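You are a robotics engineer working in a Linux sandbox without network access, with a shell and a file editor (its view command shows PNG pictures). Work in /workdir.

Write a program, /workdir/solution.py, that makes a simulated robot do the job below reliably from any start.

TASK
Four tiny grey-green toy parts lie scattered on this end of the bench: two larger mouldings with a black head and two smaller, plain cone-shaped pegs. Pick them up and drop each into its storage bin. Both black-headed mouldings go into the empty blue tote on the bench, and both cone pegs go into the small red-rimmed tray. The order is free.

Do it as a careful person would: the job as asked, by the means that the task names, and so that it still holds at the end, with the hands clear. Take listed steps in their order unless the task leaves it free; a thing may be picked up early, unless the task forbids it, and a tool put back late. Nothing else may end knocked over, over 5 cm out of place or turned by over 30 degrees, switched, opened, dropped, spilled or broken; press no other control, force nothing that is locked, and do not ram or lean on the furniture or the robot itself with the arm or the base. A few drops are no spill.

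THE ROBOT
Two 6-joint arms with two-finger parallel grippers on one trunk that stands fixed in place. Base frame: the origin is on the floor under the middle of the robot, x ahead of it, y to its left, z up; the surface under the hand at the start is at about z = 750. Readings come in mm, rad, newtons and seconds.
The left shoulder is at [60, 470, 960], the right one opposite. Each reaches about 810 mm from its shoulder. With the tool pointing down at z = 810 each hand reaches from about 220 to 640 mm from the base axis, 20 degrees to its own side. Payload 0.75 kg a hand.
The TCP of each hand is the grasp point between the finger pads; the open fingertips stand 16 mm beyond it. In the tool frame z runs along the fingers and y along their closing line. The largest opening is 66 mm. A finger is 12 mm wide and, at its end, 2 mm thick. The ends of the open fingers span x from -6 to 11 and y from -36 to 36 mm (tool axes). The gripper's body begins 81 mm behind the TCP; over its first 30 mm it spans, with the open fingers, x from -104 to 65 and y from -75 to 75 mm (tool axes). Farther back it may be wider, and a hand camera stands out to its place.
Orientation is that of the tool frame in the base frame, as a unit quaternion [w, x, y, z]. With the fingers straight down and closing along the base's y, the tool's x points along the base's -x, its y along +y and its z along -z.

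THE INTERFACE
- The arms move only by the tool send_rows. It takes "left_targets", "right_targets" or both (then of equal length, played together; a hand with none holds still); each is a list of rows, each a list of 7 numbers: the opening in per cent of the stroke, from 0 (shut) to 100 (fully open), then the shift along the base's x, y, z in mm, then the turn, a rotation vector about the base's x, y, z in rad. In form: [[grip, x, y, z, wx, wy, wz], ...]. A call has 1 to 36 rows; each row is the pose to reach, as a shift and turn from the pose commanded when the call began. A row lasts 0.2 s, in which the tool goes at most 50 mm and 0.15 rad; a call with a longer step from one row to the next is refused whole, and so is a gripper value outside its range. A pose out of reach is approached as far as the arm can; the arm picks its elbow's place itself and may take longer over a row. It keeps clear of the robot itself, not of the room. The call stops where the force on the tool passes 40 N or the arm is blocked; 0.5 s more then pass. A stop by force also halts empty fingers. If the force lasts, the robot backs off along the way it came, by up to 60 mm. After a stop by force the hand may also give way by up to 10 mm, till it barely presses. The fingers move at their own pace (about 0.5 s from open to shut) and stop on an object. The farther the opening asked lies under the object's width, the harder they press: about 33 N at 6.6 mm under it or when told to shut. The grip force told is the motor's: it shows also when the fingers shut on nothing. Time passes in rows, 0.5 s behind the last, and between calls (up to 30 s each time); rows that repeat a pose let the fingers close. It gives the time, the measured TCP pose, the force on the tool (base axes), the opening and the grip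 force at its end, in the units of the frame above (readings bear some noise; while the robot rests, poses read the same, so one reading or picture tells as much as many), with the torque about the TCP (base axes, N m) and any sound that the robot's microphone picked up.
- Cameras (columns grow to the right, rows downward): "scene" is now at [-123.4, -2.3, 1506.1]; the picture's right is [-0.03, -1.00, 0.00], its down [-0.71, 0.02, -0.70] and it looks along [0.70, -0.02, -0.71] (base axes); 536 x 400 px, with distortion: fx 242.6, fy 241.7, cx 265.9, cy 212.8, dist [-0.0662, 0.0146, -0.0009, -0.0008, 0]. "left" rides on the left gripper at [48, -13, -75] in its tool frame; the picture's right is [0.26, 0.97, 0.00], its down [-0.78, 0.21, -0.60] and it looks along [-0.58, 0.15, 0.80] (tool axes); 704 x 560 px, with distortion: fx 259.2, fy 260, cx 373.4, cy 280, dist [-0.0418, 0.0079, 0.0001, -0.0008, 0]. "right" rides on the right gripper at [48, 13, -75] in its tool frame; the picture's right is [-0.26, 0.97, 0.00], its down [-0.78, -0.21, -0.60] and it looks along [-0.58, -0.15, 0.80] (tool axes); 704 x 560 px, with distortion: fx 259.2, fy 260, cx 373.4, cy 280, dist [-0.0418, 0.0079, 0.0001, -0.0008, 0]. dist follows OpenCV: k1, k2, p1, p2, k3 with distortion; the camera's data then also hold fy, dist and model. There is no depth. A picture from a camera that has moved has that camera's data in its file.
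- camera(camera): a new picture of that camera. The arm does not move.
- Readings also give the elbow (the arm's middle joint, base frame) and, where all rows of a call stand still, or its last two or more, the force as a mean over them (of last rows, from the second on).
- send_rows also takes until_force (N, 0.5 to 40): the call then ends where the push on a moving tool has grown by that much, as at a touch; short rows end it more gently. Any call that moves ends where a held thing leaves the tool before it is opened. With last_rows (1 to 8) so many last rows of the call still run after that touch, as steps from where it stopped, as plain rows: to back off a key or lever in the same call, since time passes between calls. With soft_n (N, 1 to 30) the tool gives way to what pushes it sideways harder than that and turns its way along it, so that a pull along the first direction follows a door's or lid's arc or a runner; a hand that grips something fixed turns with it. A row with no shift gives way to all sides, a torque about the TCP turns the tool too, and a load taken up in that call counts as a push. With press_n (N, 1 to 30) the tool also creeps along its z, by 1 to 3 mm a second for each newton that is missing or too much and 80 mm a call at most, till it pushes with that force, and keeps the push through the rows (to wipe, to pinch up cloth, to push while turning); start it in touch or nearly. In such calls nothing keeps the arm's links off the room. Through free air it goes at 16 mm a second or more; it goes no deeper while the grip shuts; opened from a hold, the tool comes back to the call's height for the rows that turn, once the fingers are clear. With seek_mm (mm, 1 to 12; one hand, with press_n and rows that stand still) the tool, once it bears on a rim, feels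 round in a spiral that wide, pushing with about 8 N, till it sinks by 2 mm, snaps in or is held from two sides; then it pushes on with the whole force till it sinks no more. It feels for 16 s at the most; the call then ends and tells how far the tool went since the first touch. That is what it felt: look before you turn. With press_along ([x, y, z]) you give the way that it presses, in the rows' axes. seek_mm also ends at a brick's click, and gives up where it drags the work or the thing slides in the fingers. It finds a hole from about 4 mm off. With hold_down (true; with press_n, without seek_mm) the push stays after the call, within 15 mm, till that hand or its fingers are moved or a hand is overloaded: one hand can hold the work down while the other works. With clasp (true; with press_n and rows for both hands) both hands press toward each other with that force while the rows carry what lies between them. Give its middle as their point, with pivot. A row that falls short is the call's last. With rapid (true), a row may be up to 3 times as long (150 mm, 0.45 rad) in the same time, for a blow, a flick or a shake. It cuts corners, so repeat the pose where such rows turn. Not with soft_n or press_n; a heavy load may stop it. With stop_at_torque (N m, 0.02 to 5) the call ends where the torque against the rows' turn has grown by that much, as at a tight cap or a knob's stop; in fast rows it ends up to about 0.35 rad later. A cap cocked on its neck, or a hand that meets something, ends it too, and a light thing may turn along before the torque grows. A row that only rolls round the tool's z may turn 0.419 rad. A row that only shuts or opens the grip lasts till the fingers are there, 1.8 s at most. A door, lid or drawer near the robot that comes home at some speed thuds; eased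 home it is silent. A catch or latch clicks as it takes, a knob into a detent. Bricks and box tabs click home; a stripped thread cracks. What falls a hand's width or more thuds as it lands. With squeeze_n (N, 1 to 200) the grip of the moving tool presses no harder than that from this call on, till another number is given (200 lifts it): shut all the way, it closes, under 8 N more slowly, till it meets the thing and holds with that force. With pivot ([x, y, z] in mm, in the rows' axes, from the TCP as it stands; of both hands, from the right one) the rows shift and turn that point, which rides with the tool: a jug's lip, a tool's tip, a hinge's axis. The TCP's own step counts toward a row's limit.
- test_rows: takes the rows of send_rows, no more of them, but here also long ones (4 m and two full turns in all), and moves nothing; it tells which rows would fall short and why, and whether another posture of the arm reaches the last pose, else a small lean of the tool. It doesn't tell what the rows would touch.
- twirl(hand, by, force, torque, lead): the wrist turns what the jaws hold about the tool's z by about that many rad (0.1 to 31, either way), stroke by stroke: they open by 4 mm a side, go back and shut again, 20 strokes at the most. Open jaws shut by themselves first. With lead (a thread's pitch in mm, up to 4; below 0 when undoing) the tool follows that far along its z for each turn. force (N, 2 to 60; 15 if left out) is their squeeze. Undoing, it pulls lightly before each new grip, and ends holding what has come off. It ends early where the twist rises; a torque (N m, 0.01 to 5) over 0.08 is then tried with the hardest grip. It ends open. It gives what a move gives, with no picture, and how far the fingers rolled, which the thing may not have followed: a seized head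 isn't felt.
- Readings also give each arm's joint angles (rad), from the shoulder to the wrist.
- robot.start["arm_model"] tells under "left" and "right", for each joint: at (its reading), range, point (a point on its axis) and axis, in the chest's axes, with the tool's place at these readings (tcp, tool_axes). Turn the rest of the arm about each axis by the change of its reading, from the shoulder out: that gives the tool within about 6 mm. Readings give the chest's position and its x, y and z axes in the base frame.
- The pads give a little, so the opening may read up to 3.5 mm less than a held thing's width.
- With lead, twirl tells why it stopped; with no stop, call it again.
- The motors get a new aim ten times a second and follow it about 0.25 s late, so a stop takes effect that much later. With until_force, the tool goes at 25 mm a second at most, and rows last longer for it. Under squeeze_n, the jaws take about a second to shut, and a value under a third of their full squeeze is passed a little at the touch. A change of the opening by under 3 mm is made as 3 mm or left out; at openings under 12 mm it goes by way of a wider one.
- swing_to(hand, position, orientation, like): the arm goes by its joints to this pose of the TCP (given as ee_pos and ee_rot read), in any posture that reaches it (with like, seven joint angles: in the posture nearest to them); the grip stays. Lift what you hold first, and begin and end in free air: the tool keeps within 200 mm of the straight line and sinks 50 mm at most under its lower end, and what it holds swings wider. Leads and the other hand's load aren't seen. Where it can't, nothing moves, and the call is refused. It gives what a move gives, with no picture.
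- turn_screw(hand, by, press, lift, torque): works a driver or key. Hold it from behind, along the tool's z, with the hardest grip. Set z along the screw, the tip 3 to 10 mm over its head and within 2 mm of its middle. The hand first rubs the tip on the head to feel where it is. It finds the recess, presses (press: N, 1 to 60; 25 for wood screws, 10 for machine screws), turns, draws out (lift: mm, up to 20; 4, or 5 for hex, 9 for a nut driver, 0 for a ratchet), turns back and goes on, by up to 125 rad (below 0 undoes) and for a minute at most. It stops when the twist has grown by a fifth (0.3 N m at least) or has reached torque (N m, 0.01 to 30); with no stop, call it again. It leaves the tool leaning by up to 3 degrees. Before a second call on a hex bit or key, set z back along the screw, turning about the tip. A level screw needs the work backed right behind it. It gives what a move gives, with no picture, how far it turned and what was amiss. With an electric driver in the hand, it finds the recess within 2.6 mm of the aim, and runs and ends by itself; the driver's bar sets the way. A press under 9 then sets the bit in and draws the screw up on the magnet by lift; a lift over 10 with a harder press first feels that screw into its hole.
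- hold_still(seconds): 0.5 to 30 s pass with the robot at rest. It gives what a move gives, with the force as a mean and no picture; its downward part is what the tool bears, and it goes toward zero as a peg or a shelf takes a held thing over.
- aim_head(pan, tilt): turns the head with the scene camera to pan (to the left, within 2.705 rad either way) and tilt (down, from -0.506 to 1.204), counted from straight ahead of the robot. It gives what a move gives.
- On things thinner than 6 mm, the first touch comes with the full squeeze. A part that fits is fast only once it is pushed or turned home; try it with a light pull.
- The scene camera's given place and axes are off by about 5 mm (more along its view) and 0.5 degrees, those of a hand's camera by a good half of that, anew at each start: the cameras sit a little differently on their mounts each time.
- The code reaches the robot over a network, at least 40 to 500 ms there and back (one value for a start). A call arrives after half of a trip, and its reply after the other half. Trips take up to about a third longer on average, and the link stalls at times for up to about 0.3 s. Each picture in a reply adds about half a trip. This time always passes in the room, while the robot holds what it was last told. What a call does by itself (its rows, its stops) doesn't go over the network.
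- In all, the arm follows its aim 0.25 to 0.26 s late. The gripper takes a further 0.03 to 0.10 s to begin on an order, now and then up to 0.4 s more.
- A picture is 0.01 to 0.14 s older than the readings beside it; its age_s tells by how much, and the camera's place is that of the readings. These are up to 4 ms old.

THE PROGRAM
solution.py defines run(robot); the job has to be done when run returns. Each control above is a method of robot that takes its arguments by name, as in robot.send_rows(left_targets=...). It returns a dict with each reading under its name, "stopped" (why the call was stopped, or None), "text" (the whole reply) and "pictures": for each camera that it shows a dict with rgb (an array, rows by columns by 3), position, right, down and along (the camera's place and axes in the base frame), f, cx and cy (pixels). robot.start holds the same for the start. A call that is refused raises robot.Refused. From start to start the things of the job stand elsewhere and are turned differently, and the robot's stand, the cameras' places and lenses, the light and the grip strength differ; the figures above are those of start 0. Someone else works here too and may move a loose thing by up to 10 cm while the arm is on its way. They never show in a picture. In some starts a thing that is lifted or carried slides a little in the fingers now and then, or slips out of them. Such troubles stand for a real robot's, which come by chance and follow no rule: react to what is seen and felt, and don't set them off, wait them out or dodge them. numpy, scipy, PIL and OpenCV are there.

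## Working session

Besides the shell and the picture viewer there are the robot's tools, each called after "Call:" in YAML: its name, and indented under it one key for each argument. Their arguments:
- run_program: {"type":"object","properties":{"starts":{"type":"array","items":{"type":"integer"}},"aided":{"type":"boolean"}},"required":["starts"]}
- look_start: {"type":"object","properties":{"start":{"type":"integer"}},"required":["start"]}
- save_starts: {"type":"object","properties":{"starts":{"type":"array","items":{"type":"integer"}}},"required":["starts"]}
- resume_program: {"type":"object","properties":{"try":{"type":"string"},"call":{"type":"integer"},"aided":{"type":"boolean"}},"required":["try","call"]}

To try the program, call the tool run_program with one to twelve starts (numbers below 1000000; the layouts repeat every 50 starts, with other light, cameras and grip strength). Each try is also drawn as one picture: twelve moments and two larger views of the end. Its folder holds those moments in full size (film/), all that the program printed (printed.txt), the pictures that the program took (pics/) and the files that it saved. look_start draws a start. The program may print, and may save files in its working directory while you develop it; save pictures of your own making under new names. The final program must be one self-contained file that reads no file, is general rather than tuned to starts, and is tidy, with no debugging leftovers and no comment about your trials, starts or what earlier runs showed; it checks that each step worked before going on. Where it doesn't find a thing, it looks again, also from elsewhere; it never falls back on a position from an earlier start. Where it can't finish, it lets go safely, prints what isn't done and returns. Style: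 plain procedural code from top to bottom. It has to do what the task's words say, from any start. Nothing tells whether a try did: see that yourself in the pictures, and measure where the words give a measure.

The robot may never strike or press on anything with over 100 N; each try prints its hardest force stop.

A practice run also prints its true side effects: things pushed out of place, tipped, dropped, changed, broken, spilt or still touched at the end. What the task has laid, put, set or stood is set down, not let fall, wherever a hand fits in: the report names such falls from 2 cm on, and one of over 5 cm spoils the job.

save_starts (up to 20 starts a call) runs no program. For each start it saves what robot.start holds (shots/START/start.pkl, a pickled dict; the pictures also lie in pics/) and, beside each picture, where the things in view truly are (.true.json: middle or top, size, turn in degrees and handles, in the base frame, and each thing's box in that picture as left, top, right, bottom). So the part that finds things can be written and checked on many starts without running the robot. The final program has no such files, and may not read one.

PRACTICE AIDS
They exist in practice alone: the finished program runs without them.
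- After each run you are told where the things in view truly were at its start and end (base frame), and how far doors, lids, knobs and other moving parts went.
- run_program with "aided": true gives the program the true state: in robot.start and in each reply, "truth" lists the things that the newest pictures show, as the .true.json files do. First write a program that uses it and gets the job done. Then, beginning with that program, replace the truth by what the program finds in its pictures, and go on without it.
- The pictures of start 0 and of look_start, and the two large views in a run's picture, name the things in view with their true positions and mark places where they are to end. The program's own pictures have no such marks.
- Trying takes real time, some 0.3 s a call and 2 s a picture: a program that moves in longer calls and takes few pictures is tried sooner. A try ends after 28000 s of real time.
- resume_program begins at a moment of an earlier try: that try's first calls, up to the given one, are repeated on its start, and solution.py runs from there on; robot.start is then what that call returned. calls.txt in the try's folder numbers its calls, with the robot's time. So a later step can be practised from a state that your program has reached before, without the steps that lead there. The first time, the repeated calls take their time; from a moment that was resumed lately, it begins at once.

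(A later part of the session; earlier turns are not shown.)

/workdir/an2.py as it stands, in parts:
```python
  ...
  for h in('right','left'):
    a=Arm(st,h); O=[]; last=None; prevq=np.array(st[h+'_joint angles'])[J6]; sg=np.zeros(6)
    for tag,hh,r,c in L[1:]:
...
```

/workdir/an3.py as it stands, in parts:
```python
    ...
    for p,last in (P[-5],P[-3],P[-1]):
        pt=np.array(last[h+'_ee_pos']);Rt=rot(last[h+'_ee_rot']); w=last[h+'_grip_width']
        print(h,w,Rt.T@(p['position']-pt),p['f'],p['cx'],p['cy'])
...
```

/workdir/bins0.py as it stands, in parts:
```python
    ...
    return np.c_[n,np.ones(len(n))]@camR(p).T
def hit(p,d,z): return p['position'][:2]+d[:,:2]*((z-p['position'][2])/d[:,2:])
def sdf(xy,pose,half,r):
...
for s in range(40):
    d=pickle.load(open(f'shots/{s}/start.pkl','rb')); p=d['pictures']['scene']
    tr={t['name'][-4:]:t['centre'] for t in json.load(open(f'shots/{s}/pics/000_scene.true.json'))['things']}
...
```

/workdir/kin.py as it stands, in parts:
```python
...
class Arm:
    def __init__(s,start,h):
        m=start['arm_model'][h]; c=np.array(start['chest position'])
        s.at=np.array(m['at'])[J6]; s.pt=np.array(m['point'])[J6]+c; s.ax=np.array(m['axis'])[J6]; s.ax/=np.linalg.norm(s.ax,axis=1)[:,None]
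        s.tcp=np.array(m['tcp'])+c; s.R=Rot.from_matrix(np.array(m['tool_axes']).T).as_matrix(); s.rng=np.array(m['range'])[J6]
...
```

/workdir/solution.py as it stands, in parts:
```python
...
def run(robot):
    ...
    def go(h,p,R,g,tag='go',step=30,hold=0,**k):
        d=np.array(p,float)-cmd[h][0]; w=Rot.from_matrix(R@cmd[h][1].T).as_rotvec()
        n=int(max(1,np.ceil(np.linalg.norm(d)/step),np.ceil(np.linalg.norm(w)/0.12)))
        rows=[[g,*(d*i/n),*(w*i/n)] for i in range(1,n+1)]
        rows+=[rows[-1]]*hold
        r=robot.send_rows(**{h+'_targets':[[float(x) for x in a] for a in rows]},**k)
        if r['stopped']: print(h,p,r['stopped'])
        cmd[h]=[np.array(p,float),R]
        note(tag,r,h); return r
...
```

View /workdir/v.png

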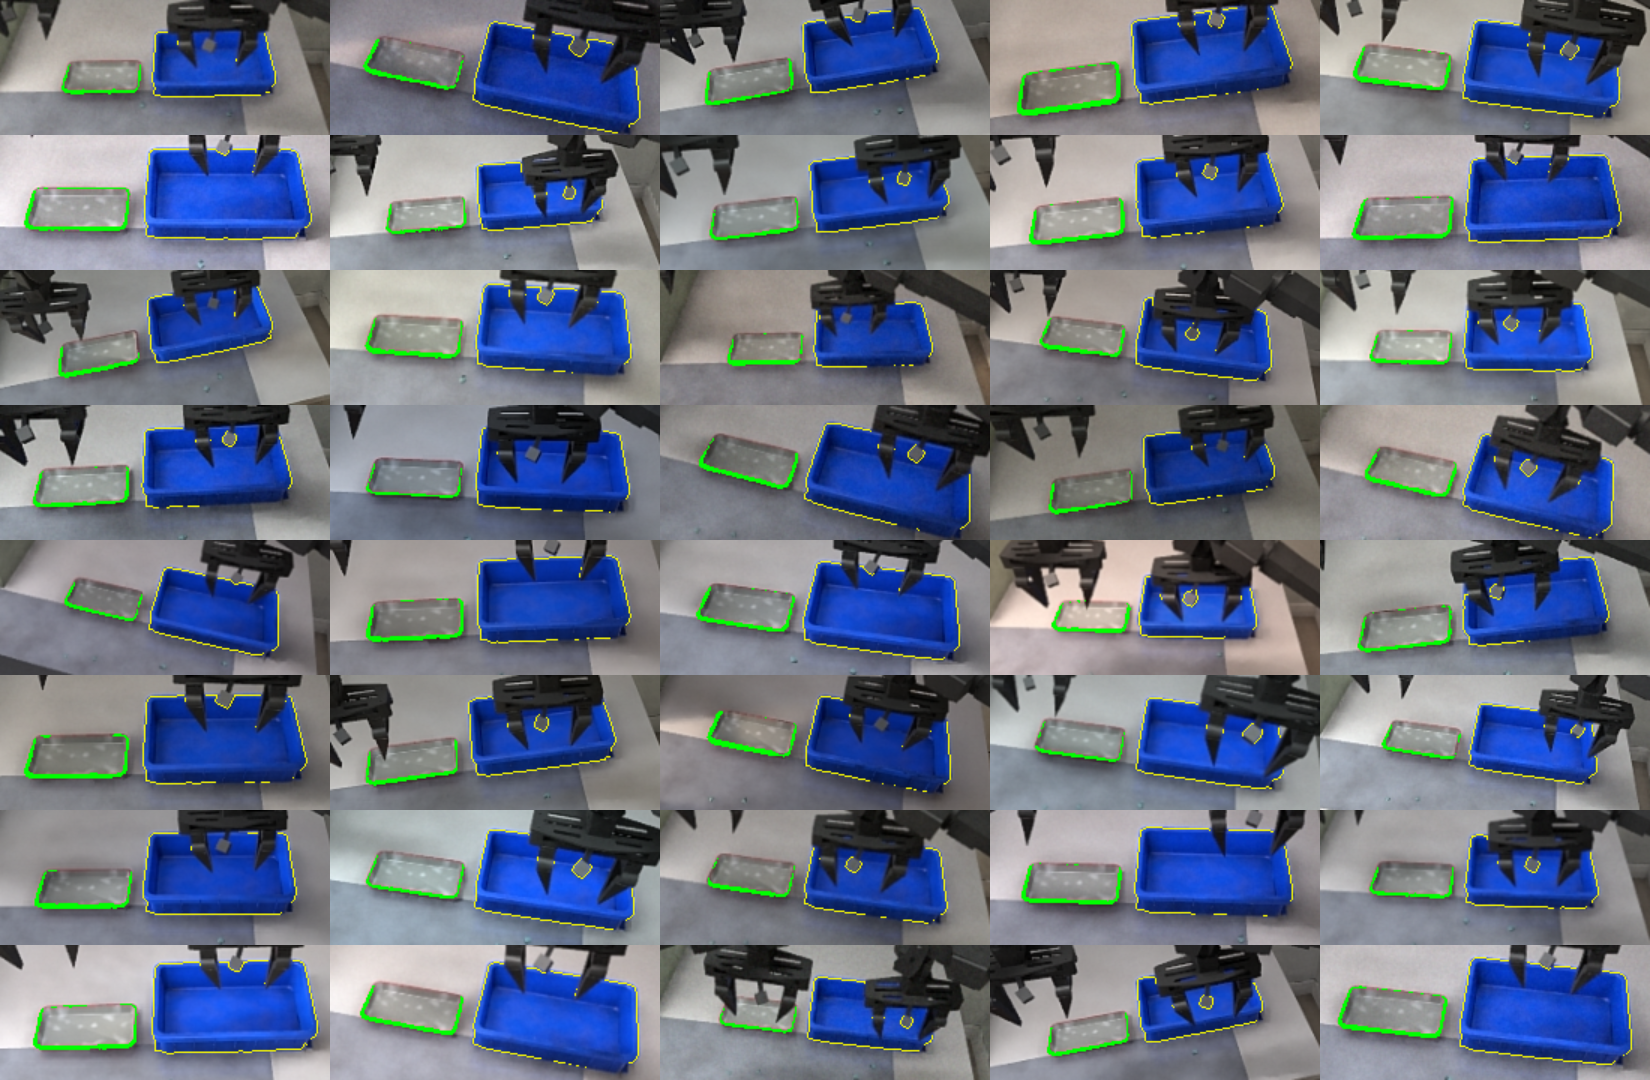

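```bash
cd /workdir; cat > core.py <<'E'
from types import SimpleNamespace

import cv2
import numpy as np
from scipy.optimize import least_squares
from scipy.spatial.transform import Rotation

MAT_Z = 753.0
PART_Z = 756.5
CARRY_Z = 865.0
STROKE = 66.0
TIP = np.array([3.5, 0.0, 15.5])
TIP_CORNER = np.array([8.5, 0.0, 15.5])
WRIST = np.array([0.0, 0.0, -200.0])
DOWN = np.diag([-1.0, 1.0, -1.0])
UP = np.array([0.0, 0.0, 1.0])
PATCH_MM = 0.25
PATCH_PX = 160


class Setback(Exception):
    """A step did not work out."""


def turn(vector):
    return Rotation.from_rotvec(vector).as_matrix()


def attitude(yaw, lean=0.0):
    return turn([0, 0, np.radians(yaw)]) @ turn([0, -np.radians(lean), 0]) @ DOWN


def read_pose(reading, name):
    w, x, y, z = reading[name + "_ee_rot"]
    return np.array(reading[name + "_ee_pos"], float), Rotation.from_quat([x, y, z, w]).as_matrix()


def camera_axes(picture):
    return Rotation.from_matrix(np.array([picture["right"], picture["down"], picture["along"]]).T).as_matrix()


def new_arm(robot, name):
    picture = robot.start["pictures"][name]
    place, axes = read_pose(robot.start, name)
    model = robot.start["arm_model"][name]
    chest = np.array(robot.start["chest position"])
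    return SimpleNamespace(
        robot=robot, name=name, model=model, chest=chest, shoulder=chest + model["point"][1],
        reading=robot.start, opening=STROKE,
        mount_place=axes.T @ (picture["position"] - place), mount_axes=axes.T @ camera_axes(picture),
        mount_shift=np.zeros(3), offsets=np.zeros(6), tracks=[])


def joint_lines(arm):
    """A point on each joint's axis and its direction, in the base frame."""
    lines, axes, origin = [], np.eye(3), arm.chest
    for at, point, axis, angle in zip(arm.model["at"], np.array(arm.model["point"]), np.array(arm.model["axis"]),
                                      arm.reading[arm.name + "_joint angles"]):
        if axis.any():
            lines.append([origin + axes @ point, axes @ axis])
            step = turn(axis * (angle - at))
            origin, axes = origin + axes @ (point - step @ point), axes @ step
    return np.array(lines)


def pose_error(lines, offsets):
    """The rigid motion (turn, shift) from a read pose to the true one."""
    axes, shift = np.eye(3), np.zeros(3)
    for j in reversed(range(6)):
        point, step = lines[..., j, 0, :], turn(lines[..., j, 1, :] * offsets[j])
        axes, shift = step @ axes, point + (step @ (shift - point)[..., None])[..., 0]
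    return axes, shift


def tip_pose(arm):
    place, axes = read_pose(arm.reading, arm.name)
    error, shift = pose_error(joint_lines(arm), arm.offsets)
    return error @ (place + axes @ TIP) + shift, error @ axes


def send(arm, rows, **options):
    rows = [[100 * arm.opening / STROKE, *map(float, row)] for row in rows]
    arm.reading = arm.robot.send_rows(**{arm.name + "_targets": rows}, **options)
    if arm.reading["stopped"]:
        raise Setback(arm.reading["stopped"])


def move(arm, tip, axes, step=25.0, **options):
    place, now = read_pose(arm.reading, arm.name)
    error, shift = pose_error(joint_lines(arm), arm.offsets)
    axes, tip = error.T @ axes, error.T @ (tip - shift)
    way = np.r_[tip - axes @ TIP - place, Rotation.from_matrix(axes @ now.T).as_rotvec()]
    count = int(min(34, np.ceil(max(np.linalg.norm(way[:3]) / step, np.linalg.norm(way[3:]) / 0.1, 1))))
    send(arm, [way * min(1, i / count) for i in range(1, count + 2)], **options)


def set_opening(arm, opening, **options):
    arm.opening = opening
    send(arm, np.zeros((3, 6)), **options)
    return arm.reading[arm.name + "_grip_width"]


def take_view(robot, camera):
    picture = robot.camera(camera=camera)["pictures"][camera]
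    lens = np.array([[picture["f"], 0, picture["cx"]], [0, picture.get("fy", picture["f"]), picture["cy"]], [0, 0, 1]])
    return SimpleNamespace(rgb=picture["rgb"], lens=lens, dist=np.array(picture.get("dist", np.zeros(5)), float),
                           place=np.array(picture["position"], float), axes=camera_axes(picture))


def look(arm):
    view = take_view(arm.robot, arm.name)
    view.lines = joint_lines(arm)
    view.width = arm.reading[arm.name + "_grip_width"]
    view.read_axes = view.axes @ arm.mount_axes.T
    view.read_place = view.place - view.read_axes @ arm.mount_place
    return correct_view(arm, view)


def correct_view(arm, view):
    error, shift = pose_error(view.lines, arm.offsets)
    view.tool_place, view.tool_axes = error @ view.read_place + shift, error @ view.read_axes
    view.place = view.tool_place + view.tool_axes @ (arm.mount_place + arm.mount_shift)
    view.axes = view.tool_axes @ arm.mount_axes
    return view


def project(view, points):
    local = (np.reshape(points, (-1, 3)) - view.place) @ view.axes
    x, y = (local[:, :2] / np.maximum(local[:, 2:], 1e-3)).T
    k1, k2, p1, p2, k3 = view.dist
    r = x * x + y * y
    gain = 1 + r * (k1 + r * (k2 + r * k3))
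    bent = np.c_[x * gain + 2 * p1 * x * y + p2 * (r + 2 * x * x), y * gain + p1 * (r + 2 * y * y) + 2 * p2 * x * y]
    return bent * np.diag(view.lens)[:2] + view.lens[:2, 2]


def project_tool(view, points):
    return project(view, view.tool_place + np.reshape(points, (-1, 3)) @ view.tool_axes.T)


def on_plane(view, pixels, z):
    flat = cv2.undistortPoints(np.reshape(pixels, (-1, 1, 2)).astype(float), view.lens, view.dist)[:, 0]
    rays = np.c_[flat, np.ones(len(flat))] @ view.axes.T
    return view.place[:2] + rays[:, :2] * (z - view.place[2]) / np.minimum(rays[:, 2:], -1e-6)


def calibrate_mount(arm, views):
    """Finds the open fingertips in the pictures and shifts the camera's mount to match."""
    view = views[-1]
    light = cv2.GaussianBlur(np.mean([v.rgb.max(2) for v in views], 0), (0, 0), 0.6)
    corners = np.array([TIP_CORNER + [0, side * view.width / 2, 0] for side in (-1, 1)])
    found = []
    for corner in corners:
        pixel, shank = project_tool(view, [corner, [0, corner[1], -15]])
        left, top = np.round(pixel).astype(int) - 28
        window = cv2.resize(light[top:top + 57, left:left + 57], None, fx=4, fy=4, interpolation=cv2.INTER_CUBIC)
        dark, bright = np.percentile(window, [5, 70])
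        finger = cv2.morphologyEx(np.uint8(window < 0.55 * dark + 0.45 * bright), cv2.MORPH_OPEN, np.ones((5, 5)))
        _, labels, stats, _ = cv2.connectedComponentsWithStats(finger)
        points = (np.argwhere(labels == 1 + stats[1:, 4].argmax())[:, ::-1] + 0.5) / 4 - 0.5 + [left, top]
        found.append(points[(points @ (pixel - shank)).argmax()])
    fit = least_squares(lambda shift: (project_tool(view, corners - shift) - found).ravel(), np.zeros(3))
    print("mount", arm.name, fit.x, fit.fun)
    if np.linalg.norm(fit.fun) > 2.5 or np.abs(arm.mount_shift + fit.x).max() > 10:
        return False
    arm.mount_shift = arm.mount_shift + fit.x
    return True


def calibrate_joints(arm):
    """Fits the joints' offsets so that all sightings of one part meet at one place on the mat."""
    tracks = [track for track in arm.tracks if len(track) > 1]
    if not tracks:
        return
    sightings = [s for track in tracks for s in track]
    owner = np.repeat(np.arange(len(tracks)), [len(track) for track in tracks])
    lines = np.array([s.view.lines for s in sightings])
    origins = np.array([s.view.read_place + s.view.read_axes @ (arm.mount_place + arm.mount_shift) for s in sightings])
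    rays = np.array([s.view.read_axes @ arm.mount_axes @ s.ray for s in sightings])
    spread = np.radians([1.0, 0.8, 0.8, 3.0, 2.0, 3.0])

    def misfit(x):
        error, shift = pose_error(lines, x * spread)
        origin, ray = (error @ origins[..., None])[..., 0] + shift, (error @ rays[..., None])[..., 0]
        depth = (PART_Z - origin[:, 2]) / ray[:, 2]
        spots = origin[:, :2] + ray[:, :2] * depth[:, None]
        weights = 1 / (0.8 + 0.004 * depth / -ray[:, 2])
        means = np.array([np.average(spots[owner == k], 0, weights[owner == k] ** 2) for k in range(len(tracks))])
        return np.r_[((spots - means[owner]) * weights[:, None]).ravel(), x]

    fit = least_squares(misfit, arm.offsets / spread, loss="soft_l1")
    arm.offsets = fit.x * spread
    print("joints", arm.name, np.degrees(arm.offsets).round(1), len(sightings), fit.fun[:-6].std().round(2))


def chroma(rgb):
    logs = np.log(cv2.GaussianBlur(rgb.astype(np.float32), (0, 0), 0.7) + 12)
    return logs[..., 1] - logs[..., 0], logs[..., 2] - logs[..., 1], logs[..., 1]


def top_view(view, image, centre, z):
    steps = (np.arange(PATCH_PX) - PATCH_PX / 2) * PATCH_MM
    x, y = np.meshgrid(centre[0] + steps, centre[1] + steps)
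    pixels = project(view, np.dstack([x, y, np.full_like(x, z)])).astype(np.float32)
    return cv2.remap(image, pixels.reshape(PATCH_PX, PATCH_PX, 2), None, cv2.INTER_CUBIC, borderMode=cv2.BORDER_REPLICATE)


def find_parts(view, z=PART_Z):
    cyan, blue, light = chroma(view.rgb)
    grey = (light > np.log(80)) & (light < np.log(240)) & (abs(cyan) < 0.25) & (abs(blue) < 0.3)
    grey[int(view.lens[1, 2]):] = False
    cyan, blue = cyan - np.median(cyan[grey]), blue - np.median(blue[grey])
    teal = np.clip(cyan - 1.5 * np.maximum(blue, 0), 0, None) * (light > np.log(50))
    count, labels, stats, centres = cv2.connectedComponentsWithStats(np.uint8(teal > 0.08))
    parts = []
    for k in np.argsort(-stats[1:, 4]) + 1:
        centre = on_plane(view, centres[k], z)[0]
        if stats[k, 4] < 10 or not (120 < centre[0] < 750 and -400 < centre[1] < 450):
            continue
        if any(np.linalg.norm(centre - p.xy) < 11 for p in parts):
            continue
        patch = top_view(view, teal.astype(np.float32), centre, z)
        near = np.hypot(*np.indices(patch.shape) - PATCH_PX / 2) * PATCH_MM < 14
        ground, peak = np.median(patch[~near]), np.percentile(patch[near], 97)
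        mask = np.uint8((patch > ground + 0.45 * (peak - ground)) & near)
        mask = cv2.morphologyEx(mask, cv2.MORPH_OPEN, np.ones((4, 4)))
        area = mask.sum() * PATCH_MM ** 2
        if peak - ground < 0.07 or not 35 < area < 330:
            continue
        hull = cv2.convexHull(cv2.findNonZero(mask))
        moments = cv2.moments(hull)
        if moments["m00"] * PATCH_MM ** 2 > 1.7 * area or min(cv2.minAreaRect(hull)[1]) * PATCH_MM < 5:
            continue
        middle = np.array([moments["m10"], moments["m01"]]) / moments["m00"]
        xy = centre + (middle - PATCH_PX / 2) * PATCH_MM
        ray = (np.r_[xy, z] - view.place) @ view.axes
        parts.append(SimpleNamespace(view=view, xy=xy, outline=(hull[:, 0] - middle) * PATCH_MM, area=area,
                                     ray=ray / np.linalg.norm(ray), contrast=peak - ground))
    return parts


def spot_of(arm, sighting, z=PART_Z):
    view = correct_view(arm, sighting.view)
    ray = view.axes @ sighting.ray
    return view.place[:2] + ray[:2] * (z - view.place[2]) / ray[2]
E
cat > rec.py <<'E'


import pickle as _pickle, traceback as _tb
np.set_printoptions(precision=2, suppress=True, linewidth=200)
_inner = run


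class _Rec:
    def __init__(s, robot):
        s._r = robot; s.start = robot.start; s.Refused = robot.Refused; s.log = [("start", {}, robot.start)]
    def __getattr__(s, n):
        f = getattr(s._r, n)
        def g(**k):
            r = f(**k)
            q = {a: b for a, b in r.items() if a != "text"}
            q["pictures"] = {c: {**p, "rgb": cv2.imencode(".png", np.ascontiguousarray(p["rgb"]))[1]} for c, p in r.get("pictures", {}).items()}
            s.log.append((n, k, q))
            if r.get("stopped"): print("   [call %d stopped: %s]" % (len(s.log) - 1, r["stopped"]))
            return r
        return g


def run(robot):
    import builtins, io
    rec = _Rec(robot)
    out = open("trace.txt", "w")
    def p(*a):
        builtins.print("%3d" % (len(rec.log) - 1), *a, file=out); out.flush()
    globals()["print"] = p
    try:
        _inner(rec)
    except Exception:
        p(_tb.format_exc()); builtins.print(_tb.format_exc())
    finally:
        _pickle.dump(rec.log, open("log.pkl", "wb"))
E
cat > exp1.py <<'E'


def status(arm, tag):
    tip, axes = tip_pose(arm)
    r = arm.reading
    print(tag, "tip", tip.round(1), "F", r.get(arm.name + "_mean force"), "w", r[arm.name + "_grip_width"], "ff", r[arm.name + "_finger_force"])


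def run(robot):
    truth = robot.start["truth"]
    tote = np.array([t["centre"] for t in truth if "tote" in t["name"]][0])
    things = [t for t in truth if t["name"][:4] in ("blac", "cone")]
    arms = {n: new_arm(robot, n) for n in ("left", "right")}
    move(arms["right"], np.array([270, -330, 960.]), attitude(0))
    for name in ("left", "right"):
        arm = arms[name]
        cy = tote[1] + (280 if name == "left" else 10)
        views, tracks = [], []
        for dx, dy, z, yaw in ((-200, 0, 960, 0), (-160, -50, 900, 30), (-200, 40, 865, -30), (-190, 0, 865, 0)):
            move(arm, np.array([tote[0] + dx, cy + dy, z]), attitude(yaw))
            views.append(look(arm))
        calibrate_mount(arm, views)
        for view in views:
            for s in find_parts(correct_view(arm, view)):
                d = [np.linalg.norm(spot_of(arm, t[-1]) - s.xy) for t in tracks]
                if d and min(d) < 22: tracks[int(np.argmin(d))].append(s)
                else: tracks.append([s]); arm.tracks.append(tracks[-1])
            calibrate_joints(arm)
        for t in tracks: print("track", len(t), [spot_of(arm, s).round(1) for s in t], [round(s.area) for s in t])
        print([(t["name"], t["centre"]) for t in things])
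        todo = [t for t in things if (name == "left") == ("cone" in t["name"]) and np.hypot(*(np.array(t["centre"]) - arm.shoulder)[:2]) < 550 and (t["centre"][0] < tote[0] - 160 or name == "left")]
        for n, thing in enumerate(todo):
            xy = np.array(thing["centre"][:2]); axes = attitude(0)
            arm.opening = 36
            track = []; arm.tracks.append(track)
            try:
                for h in (100, 55, 25, 10):
                    move(arm, np.r_[xy, MAT_Z + h], axes)
                    status(arm, "h%d" % h)
                    s = min(find_parts(look(arm)), key=lambda s: np.linalg.norm(s.xy - xy))
                    track.append(s); calibrate_joints(arm); xy = spot_of(arm, s)
                    print("part", xy, s.area, s.contrast)
                if n == 0:
                    for k in range(6):
                        send(arm, [[0, 0, -1.5, 0, 0, 0], [0, 0, -3, 0, 0, 0], [0, 0, -3, 0, 0, 0], [0, 0, -3, 0, 0, 0]]); status(arm, "step")
                else:
                    move(arm, np.r_[xy, MAT_Z + 3], axes); status(arm, "low")
                    send(arm, np.zeros((6, 6)), press_n=2); status(arm, "press"); print(arm.reading["text"][-300:])
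                s = min(find_parts(look(arm)), key=lambda s: np.linalg.norm(s.xy - xy)); print("part", s.xy)
                set_opening(arm, 0, squeeze_n=8); status(arm, "shut")
                look(arm)
                move(arm, tip_pose(arm)[0] + UP * 35, axes, step=8); status(arm, "lifted")
                look(arm)
                move(arm, np.r_[xy, MAT_Z + 3], axes, step=8); move(arm, np.r_[xy, MAT_Z + 3], axes); status(arm, "down")
                set_opening(arm, 30); look(arm)
            except Setback as e:
                print("setback", e)
            move(arm, np.r_[tip_pose(arm)[0][:2], CARRY_Z], axes)
        arm.opening = STROKE
        move(arm, np.array([270, 330 if name == "left" else -330, 960.]), attitude(0))
E
cat core.py exp1.py rec.py > solution.py
```

```text
(no output)
```

Call:
run_program:
  starts: [3,15]
  aided: true

```text
start 3: the program ran to its end; ended at 139 s after 107 calls; force stops 0; side effects: none; picture: runs/005_start3/film.png
truly, at the start (base frame, mm): black-headed moulding middle [286.0, 5.0, 757.0], turned -150.0 degrees; empty blue tote middle [526.0, -79.0, 786.0], turned -90.0 degrees; black-headed moulding middle [302.0, -62.0, 757.0], turned 174.0 degrees; cone peg middle [323.0, 180.0, 755.0], turned -90.0 degrees; small red tray middle [501.0, 212.0, 763.0], turned -90.0 degrees; cone peg middle [308.0, 254.0, 755.0], turned -20.0 degrees; red stop button of the right fume booth middle [458.0, 548.0, 985.0], slid to -0.0 (shut 0.0, open 4.0); green start button of the right fume booth middle [458.0, 554.0, 898.0], slid to -0.0 (shut 0.0, open 4.0); fan speed knob of the right fume booth middle [455.0, 548.0, 820.0], turned to 0.0 degrees (shut 0.0, open 120.0)
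truly, at the end (base frame, mm): black-headed moulding middle [289.0, 6.0, 757.0], turned -152.0 degrees; empty blue tote middle [526.0, -79.0, 786.0], turned -90.0 degrees; black-headed moulding middle [307.0, -62.0, 757.0], turned 172.0 degrees; cone peg middle [323.0, 183.0, 755.0], turned -91.0 degrees; small red tray middle [501.0, 212.0, 763.0], turned -90.0 degrees; cone peg middle [305.0, 286.0, 755.0], turned 0.0 degrees; red stop button of the right fume booth middle [458.0, 548.0, 985.0], slid to -0.0 (shut 0.0, open 4.0); fan speed knob of the right fume booth middle [455.0, 548.0, 820.0], turned to 0.0 degrees (shut 0.0, open 120.0)
truly, parts that move: red stop button of the right fume booth slides from 0 (shut) to 4 (open) mm: -0 at the start, -0 to -0 on the way, -0 at the end; green start button of the right fume booth slides from 0 (shut) to 4 (open) mm: -0 at the start, -0 to -0 on the way, -0 at the end; fan speed knob of the right fume booth turns from 0 (shut) to 120 (open) degrees: 0 at the start, 0 to 0 on the way, 0 at the end

start 15: the program ran to its end; ended at 118 s after 87 calls; force stops 0; side effects: none; picture: runs/005_start15/film.png
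truly, at the start (base frame, mm): black-headed moulding middle [295.0, -55.0, 757.0], turned 23.0 degrees; empty blue tote middle [526.0, -79.0, 786.0], turned -90.0 degrees; black-headed moulding middle [361.0, -1.0, 757.0], turned -85.0 degrees; cone peg middle [323.0, 180.0, 755.0], turned -90.0 degrees; small red tray middle [501.0, 213.0, 763.0], turned -90.0 degrees; cone peg middle [308.0, 254.0, 755.0], turned -20.0 degrees; red stop button of the right fume booth middle [458.0, 548.0, 985.0], slid to -0.0 (shut 0.0, open 4.0); green start button of the right fume booth middle [458.0, 554.0, 898.0], slid to -0.0 (shut 0.0, open 4.0)
truly, at the end (base frame, mm): black-headed moulding middle [300.0, -54.0, 757.0], turned 27.0 degrees; empty blue tote middle [526.0, -79.0, 786.0], turned -90.0 degrees; black-headed moulding middle [361.0, -1.0, 757.0], turned -85.0 degrees; cone peg middle [323.0, 180.0, 755.0], turned -91.0 degrees; small red tray middle [501.0, 213.0, 763.0], turned -90.0 degrees; cone peg middle [303.0, 245.0, 760.0], turned -4.0 degrees
truly, parts that move: red stop button of the right fume booth slides from 0 (shut) to 4 (open) mm: -0 at the start, -0 to -0 on the way, -0 at the end; green start button of the right fume booth slides from 0 (shut) to 4 (open) mm: -0 at the start, -0 to -0 on the way, -0 at the end; fan speed knob of the right fume booth turns from 0 (shut) to 120 (open) degrees: 0 at the start, 0 to 0 on the way, 0 at the end
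```

```bash
cd /workdir; cut -c1-220 runs/005_start3/trace.txt; grep -v -E "joints|  h[0-9]" runs/005_start15/trace.txt | cut -c1-220
```

```text
  9 mount left [0.64 2.5  3.98] [-0.15  0.63  0.17 -0.7 ]
  9 joints left [-0.  -0.2 -0.1  0.4 -0.3 -0.1] 4 0.09
  9 joints left [-0.  -0.1 -0.1  1.5 -0.3  0.4] 10 0.21
  9 joints left [-0.  -0.1 -0.1  1.5 -0.3  0.4] 12 0.2
  9 track 2 [array([300.1, -62.2]), array([296.1, -62. ])] [170, 61]
  9 track 2 [array([284.5,   4.6]), array([284.8,   4.5])] [168, 204]
  9 track 4 [array([306.7, 250. ]), array([306.9, 249.9]), array([307.2, 250. ]), array([307.3, 250. ])] [94, 92, 94, 91]
  9 track 4 [array([320.1, 178.3]), array([320.9, 178.4]), array([320.8, 178.4]), array([321. , 178.5])] [89, 87, 90, 89]
  9 [('black-headed moulding', [286.0, 5.0, 757.0]), ('black-headed moulding', [302.0, -62.0, 757.0]), ('cone peg', [323.0, 180.0, 755.0]), ('cone peg', [308.0, 254.0, 755.0])]
 10 h100 tip [322.1 183.  851.8] F None w 36.1 ff 0.1
 11 joints left [-0.  -0.1 -0.1  1.5 -0.3  0.4] 12 0.2
 11 part [320.96 178.61] 87.5 0.20978075
 12 h55 tip [324.  174.9 811. ] F None w 36.1 ff 0.1
 13 joints left [-0.  -0.1 -0.1  1.5 -0.3  0.4] 14 0.19
 13 part [321.16 178.37] 88.0 0.21170884
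 14 h25 tip [321.3 178.2 778.2] F None w 36.1 ff 0.0
 15 joints left [-0.  -0.1 -0.1  1.5 -0.3  0.4] 15 0.18
 15 part [320.72 178.62] 86.3125 0.19802116
 16 h10 tip [320.4 179.2 762.4] F None w 36.1 ff 0.1
 17 joints left [-0.  -0.2 -0.   1.6 -0.2  0.4] 16 0.22
 17 part [318.96 179.1 ] 74.0 0.18820977
 18 step tip [320.  179.6 759.1] F [-0.08, -0.54, 5.83] w 36.1 ff 0.1
 19 step tip [320.5 179.3 756.8] F [1.29, -1.72, 5.69] w 36.1 ff 0.1
 20 step tip [320.2 179.9 754.5] F [-0.81, 0.17, 7.44] w 36.1 ff 0.1
 21 step tip [320.3 179.9 754.5] F [-2.57, 0.76, 14.42] w 36.3 ff 1.3
 22 step tip [320.4 179.7 754.5] F [-4.55, 2.76, 21.24] w 36.6 ff 2.2
 23 step tip [320.5 179.3 754.5] F [-4.22, 3.35, 30.54] w 37.3 ff 3.9
 24 part [319.2  179.62]
 25 shut tip [320.3 180.6 754.2] F [-8.02, 8.0, 30.5] w 34.5 ff 6.2
 27 lifted tip [314.1 186.6 763.5] F None w 18.9 ff 0.0
 30 down tip [322.6 176.4 762.6] F None w 0.0 ff 24.8
 34 h100 tip [312.4 247.6 862.2] F None w 36.1 ff 0.0
 35 joints left [-0.  -0.2 -0.   1.6 -0.2  0.4] 16 0.22
 35 part [305.82 250.69] 90.875 0.20551398
 36 h55 tip [310.9 252.1 818.9] F None w 36.1 ff 0.0
 37 joints left [-0.  -0.2 -0.   1.6 -0.2  0.4] 18 0.22
 37 part [306.36 251.05] 94.125 0.21317202
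 38 h25 tip [307.1 253.2 777.5] F None w 36.1 ff 0.0
 39 joints left [-0.  -0.2 -0.   1.5 -0.2  0.4] 19 0.21
 39 part [306.59 251.23] 89.6875 0.1989392
 40 h10 tip [305.5 251.5 762.3] F None w 36.1 ff 0.0
 41 joints left [-0.  -0.1 -0.   1.5 -0.2  0.4] 20 0.21
 41 part [306.93 251.15] 84.8125 0.19866958
 42 low tip [306.9 250.9 757. ] F None w 36.1 ff 0.1
 43 press tip [307.1 250.8 754.6] F [1.17, -1.78, 9.28] w 36.3 ff 0.8
 43 gles: [0.572, -0.309, 0.0, 2.157, 0.009, 1.293, 0.572]
right_elbow: [30.9, -489.1, 1264.0]
left joints allow a turn about the tool's z of: [3.665, -2.269]
chest position: [-0.1, -0.1, 960.0]
chest axes: [[1.0, 0.0, 0.0002], [0.0, 1.0, 0.0001], [-0.0002, -0.0001, 1.0]]
head pan, tilt: [-0.175, 0.937]
 44 part [306.97 251.22]
 45 shut tip [307.3 255.9 754.6] F [0.06, 4.46, 17.71] w 26.5 ff 7.1
 47 lifted tip [300.3 256.7 776.8] F None w 0.0 ff 24.5
 50 down tip [306.5 251.9 755.4] F None w 0.0 ff 24.7
 62 mount right [-0.37  5.27 -3.5 ] [-0.   -0.02  0.    0.01]
 62 joints right [ 0.  -0.5 -0.2  3.3  0.3  0.2] 6 0.16
 62 joints right [ 0.  -0.7 -0.3  3.6  0.1 -0.3] 8 0.1
 62 joints right [ 0.  -0.6 -0.3  3.6  0.  -0.3] 10 0.09
 62 track 4 [array([280.4,  10.3]), array([281.2,  10.2]), array([280.6,  10.6]), array([280.6,  10.4])] [146, 112, 145, 147]
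 62 track 4 [array([298.3, -56.9]), array([298.6, -57.1]), array([298.5, -56.7]), array([298.5, -56.7])] [156, 123, 164, 159]
 62 track 2 [array([309.7, 187.7]), array([309.9, 187. ])] [83, 47]
 62 [('black-headed moulding', [286.0, 5.0, 757.0]), ('black-headed moulding', [302.0, -62.0, 757.0]), ('cone peg', [323.0, 180.0, 755.0]), ('cone peg', [308.0, 254.0, 755.0])]
 63 h100 tip [286.2  -0.7 862.5] F None w 36.1 ff 0.0
 64 joints right [ 0.  -0.6 -0.3  3.6  0.  -0.3] 10 0.09
 64 part [281.22  10.29] 156.1875 0.1961267
 65 h55 tip [284.2   8.3 807.7] F None w 36.1 ff 0.3
 66 joints right [ 0.  -0.6 -0.3  3.6 -0.  -0.3] 12 0.11
 66 part [282.06  10.75] 158.5 0.21401457
 67 h25 tip [285.6  13.6 781.4] F None w 36.1 ff 0.0
 68 joints right [ 0.  -0.6 -0.3  3.6 -0.  -0.3] 13 0.11
 68 part [282.31  10.87] 161.0625 0.21867648
 69 h10 tip [282.7   9.5 761.9] F None w 36.1 ff 0.1
 70 joints right [ 0.  -0.6 -0.3  3.6 -0.  -0.3] 14 0.13
 70 part [282.54  10.71] 159.375 0.21232589
 71 step tip [282.5   9.1 757.7] F [0.6, -0.69, 4.22] w 36.1 ff 0.0
 72 step tip [282.5   9.3 755.2] F [0.78, -0.75, 5.82] w 35.9 ff 0.1
 73 step tip [282.6   9.4 755.2] F [-0.79, -2.56, 10.11] w 35.6 ff 0.1
 74 step tip [282.7   9.5 755.2] F [-2.3, -6.14, 13.88] w 35.6 ff 0.0
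 75 step tip [282.7   9.5 755.2] F [-3.51, -7.9, 16.37] w 35.6 ff 0.1
 76 step tip [282.8   9.5 755.2] F [-4.64, -9.98, 19.78] w 35.6 ff 0.0
 77 part [282.78  11.11]
 78 shut tip [282.9   9.8 755.2] F [-7.45, -15.59, 19.7] w 34.5 ff 6.5
 80 lifted tip [277.9   2.9 756.6] F None w 18.6 ff 0.1
 83 down tip [281.7  11.9 758. ] F None w 12.0 ff 7.4
 87 h100 tip [302.5 -57.5 864.4] F None w 36.1 ff 0.1
 88 joints right [ 0.  -0.6 -0.3  3.6 -0.  -0.3] 14 0.13
 88 part [299.24 -56.49] 155.875 0.20301871
 89 h55 tip [307.  -56.  826.8] F None w 36.1 ff 0.0
 90 joints right [ 0.  -0.6 -0.3  3.5 -0.  -0.3] 16 0.12
 90 part [299.31 -56.8 ] 157.0625 0.20699029
 91 h25 tip [302.1 -61.4 778.6] F None w 36.1 ff 0.2
 92 joints right [ 0.  -0.6 -0.3  3.5 -0.1 -0.3] 17 0.14
 92 part [300.27 -56.45] 153.0 0.21829967
 93 h10 tip [298.6 -60.8 759.8] F None w 36.1 ff 0.1
 94 joints right [-0.  -0.6 -0.3  3.5 -0.1 -0.3] 18 0.15
 94 part [300.44 -56.2 ] 150.4375 0.20829554
 95 low tip [299.7 -54.9 756.1] F None w 36.1 ff 0.1
 96 press tip [300.3 -54.3 755.5] F [-7.55, -12.86, 7.63] w 36.6 ff 2.5
 96 les: [1.038, 0.719, 0.0, 1.503, -0.054, 0.937, 1.044]
right_elbow: [183.0, -261.1, 1147.1]
right joints allow a turn about the tool's z of: [1.92, -4.014]
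chest position: [-0.1, -0.1, 960.0]
chest axes: [[1.0, 0.0, 0.0001], [0.0, 1.0, 0.0001], [-0.0001, -0.0001, 1.0]]
head pan, tilt: [-0.175, 0.937]
 97 part [300.87 -56.16]
 98 shut tip [300.8 -54.4 755.6] F [-6.41, -12.01, 9.23] w 12.2 ff 8.5
100 lifted tip [295.7 -59.2 769.9] F None w 12.2 ff 8.6
103 down tip [303.  -54.8 764.7] F None w 12.2 ff 8.6
  9 mount left [3.07 0.98 5.7 ] [-0.22  0.95  0.25 -1.05]
  9 track 2 [array([292.1, -57.6]), array([289.7, -57.3])] [162, 137]
  9 track 3 [array([358.8,  -4.2]), array([355.8,  -6.1]), array([359.2,  -3.8])] [166, 249, 192]
  9 track 4 [array([307.9, 246.9]), array([308.1, 246.9]), array([308.1, 246.6]), array([308.1, 246.7])] [102, 99, 96, 92]
  9 track 4 [array([321.2, 175.5]), array([321.6, 175.4]), array([321.6, 175.3]), array([321.5, 175.5])] [92, 90, 93, 90]
  9 [('black-headed moulding', [295.0, -55.0, 757.0]), ('black-headed moulding', [361.0, -1.0, 757.0]), ('cone peg', [323.0, 180.0, 755.0]), ('cone peg', [308.0, 254.0, 755.0])]
 10 h100 tip [322.5 182.2 851.9] F None w 36.0 ff 0.0
 11 part [321.22 175.17] 90.3125 0.20941809
 12 h55 tip [326.5 173.6 811.6] F None w 36.0 ff 0.2
 13 part [321.25 175.48] 89.25 0.21121186
 14 h25 tip [321.7 175.3 776.7] F None w 36.0 ff 0.1
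 15 part [320.46 175.48] 87.9375 0.1962473
 16 h10 tip [320.1 175.4 763.9] F None w 36.0 ff 0.0
 17 part [319.1  176.01] 77.125 0.18314022
 18 step tip [319.7 175.8 760.8] F [1.03, -2.39, 5.7] w 36.0 ff 0.0
 19 step tip [320.2 176.3 758.3] F [2.66, -3.95, 5.78] w 36.0 ff 0.1
 20 step tip [319.6 177.  753.9] F [-0.99, 0.32, 5.56] w 36.0 ff 0.1
 21 step tip [319.7 176.9 753.5] F [1.13, -1.6, 12.18] w 36.4 ff 0.7
 22 step tip [319.8 176.7 753.5] F [-2.03, 1.63, 18.79] w 36.7 ff 2.2
 23 step tip [319.8 176.4 753.5] F [-4.76, 4.45, 25.57] w 37.4 ff 3.3
 24 part [319.86 175.64]
 25 shut tip [319.9 177.1 753.4] F [-9.19, 10.07, 26.83] w 36.0 ff 6.4
 27 lifted tip [314.7 181.9 765.5] F None w 17.3 ff 0.0
 30 down tip [322.6 173.5 760. ] F None w 0.0 ff 17.6
 34 h100 tip [305.8 247.9 865.7] F None w 36.0 ff 0.0
 35 part [306.91 247.7 ] 95.75 0.19662622
 36 h55 tip [308.8 247.8 817.1] F None w 36.0 ff 0.0
 37 part [307.25 248.11] 93.75 0.20639189
 38 h25 tip [307.4 251.5 777.9] F None w 36.0 ff 0.1
 39 part [306.64 247.62] 88.625 0.18825205
 40 h10 tip [306.1 251.  761.4] F None w 36.0 ff 0.1
 41 part [306.66 249.09] 74.5625 0.18185969
 42 low tip [309.8 246.4 757. ] F None w 36.0 ff 0.1
 43 press tip [309.8 246.1 753.6] F [1.3, -0.5, 8.36] w 36.4 ff 0.7
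 43 ngles: [0.585, -0.318, 0.0, 2.162, 0.005, 1.293, 0.585]
right_elbow: [29.2, -489.9, 1264.0]
chest position: [-0.0, -0.0, 960.1]
chest axes: [[1.0, 0.0, 0.0002], [0.0, 1.0, 0.0001], [-0.0002, -0.0001, 1.0]]
head pan, tilt: [-0.072, 0.829]
 44 part [306.53 247.92]
 45 shut tip [310.  249.8 753.7] F [0.39, 4.43, 18.97] w 28.8 ff 6.1
 47 lifted tip [301.4 250.3 773.5] F None w 6.1 ff 0.1
 50 down tip [309.4 247.7 758.1] F None w 0.0 ff 6.2
 62 mount right [-2.96 -2.05  1.9 ] [-0.03 -0.13  0.03  0.12]
 62 track 4 [array([289.1, -51.6]), array([289.5, -52.3]), array([289.1, -51.6]), array([289.2, -52. ])] [153, 128, 158, 156]
 62 track 2 [array([314.3, 186.4]), array([313.7, 185.7])] [98, 73]
 62 track 4 [array([355.4,   4.3]), array([355.7,   4.1]), array([355.5,   3.8]), array([355.7,   4. ])] [162, 130, 164, 159]
 62 [('black-headed moulding', [295.0, -55.0, 757.0]), ('black-headed moulding', [361.0, -1.0, 757.0]), ('cone peg', [323.0, 180.0, 755.0]), ('cone peg', [308.0, 254.0, 755.0])]
 63 h100 tip [299.4 -58.1 852.1] F None w 36.0 ff 0.0
 64 part [289.26 -51.89] 154.8125 0.21190886
 65 h55 tip [292.9 -48.  826.8] F None w 36.0 ff 0.1
 66 part [289.32 -51.79] 160.125 0.2181005
 67 h25 tip [289.7 -51.4 777.1] F None w 36.0 ff 0.1
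 68 part [289.19 -52.21] 155.625 0.21454702
 69 h10 tip [289.5 -50.6 762.4] F None w 36.0 ff 0.1
 70 part [288.7  -52.67] 138.375 0.20665778
 71 step tip [288.7 -51.5 759.7] F [1.41, 1.46, 4.83] w 36.0 ff 0.0
 72 step tip [288.4 -51.4 757.1] F [3.45, 4.98, 5.02] w 36.0 ff 0.1
 73 step tip [288.4 -51.1 756. ] F [2.5, 2.99, 9.62] w 35.6 ff 0.0
 74 step tip [288.4 -51.  755.9] F [-3.86, -8.26, 12.04] w 35.3 ff 0.1
 75 step tip [288.5 -50.9 755.9] F [-2.96, -5.78, 14.38] w 35.3 ff 0.0
 76 step tip [288.6 -50.5 755.8] F [-9.06, -16.49, 18.92] w 34.6 ff 0.2
 77 part [289.37 -52.54]
 78 shut tip [288.7 -48.  755.7] F [-6.67, -11.13, 17.98] w 27.4 ff 6.8
 80 lifted tip [282.3 -60.9 758.2] F None w 11.9 ff 7.1
 83 down tip [288.9 -51.3 758.1] F None w 11.5 ff 9.0
```

```bash
cd /workdir; cat > closeup.py <<'E'
import pickle,sys,cv2,numpy as np
def load(run):
    L=pickle.load(open(run+'/log.pkl','rb'))
    for n,k,r in L[1:]:
        for p in r['pictures'].values(): p['rgb']=cv2.imdecode(p['rgb'],1)
    return L
if __name__=='__main__':
    L=load(sys.argv[1]); T=[]
    for i in map(int,sys.argv[2:]):
        if L[i][0]!='camera': continue
        p=list(L[i][2]['pictures'].values())[0]
        im=cv2.resize(p['rgb'][160:290,300:450,::-1],None,fx=2.5,fy=2.5,interpolation=cv2.INTER_CUBIC); cv2.putText(im,str(i),(3,14),0,0.5,(0,255,255)); T.append(im)
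    while len(T)%5: T.append(T[0]*0)
    cv2.imwrite('v.png',np.vstack([np.hstack(T[i:i+5]) for i in range(0,len(T),5)]))
E
python3 closeup.py runs/005_start3 15 17 24 26 28 39 41 44 46 48 68 70 77 79 81 92 94 97 99 101
```

```text
(no output)
```

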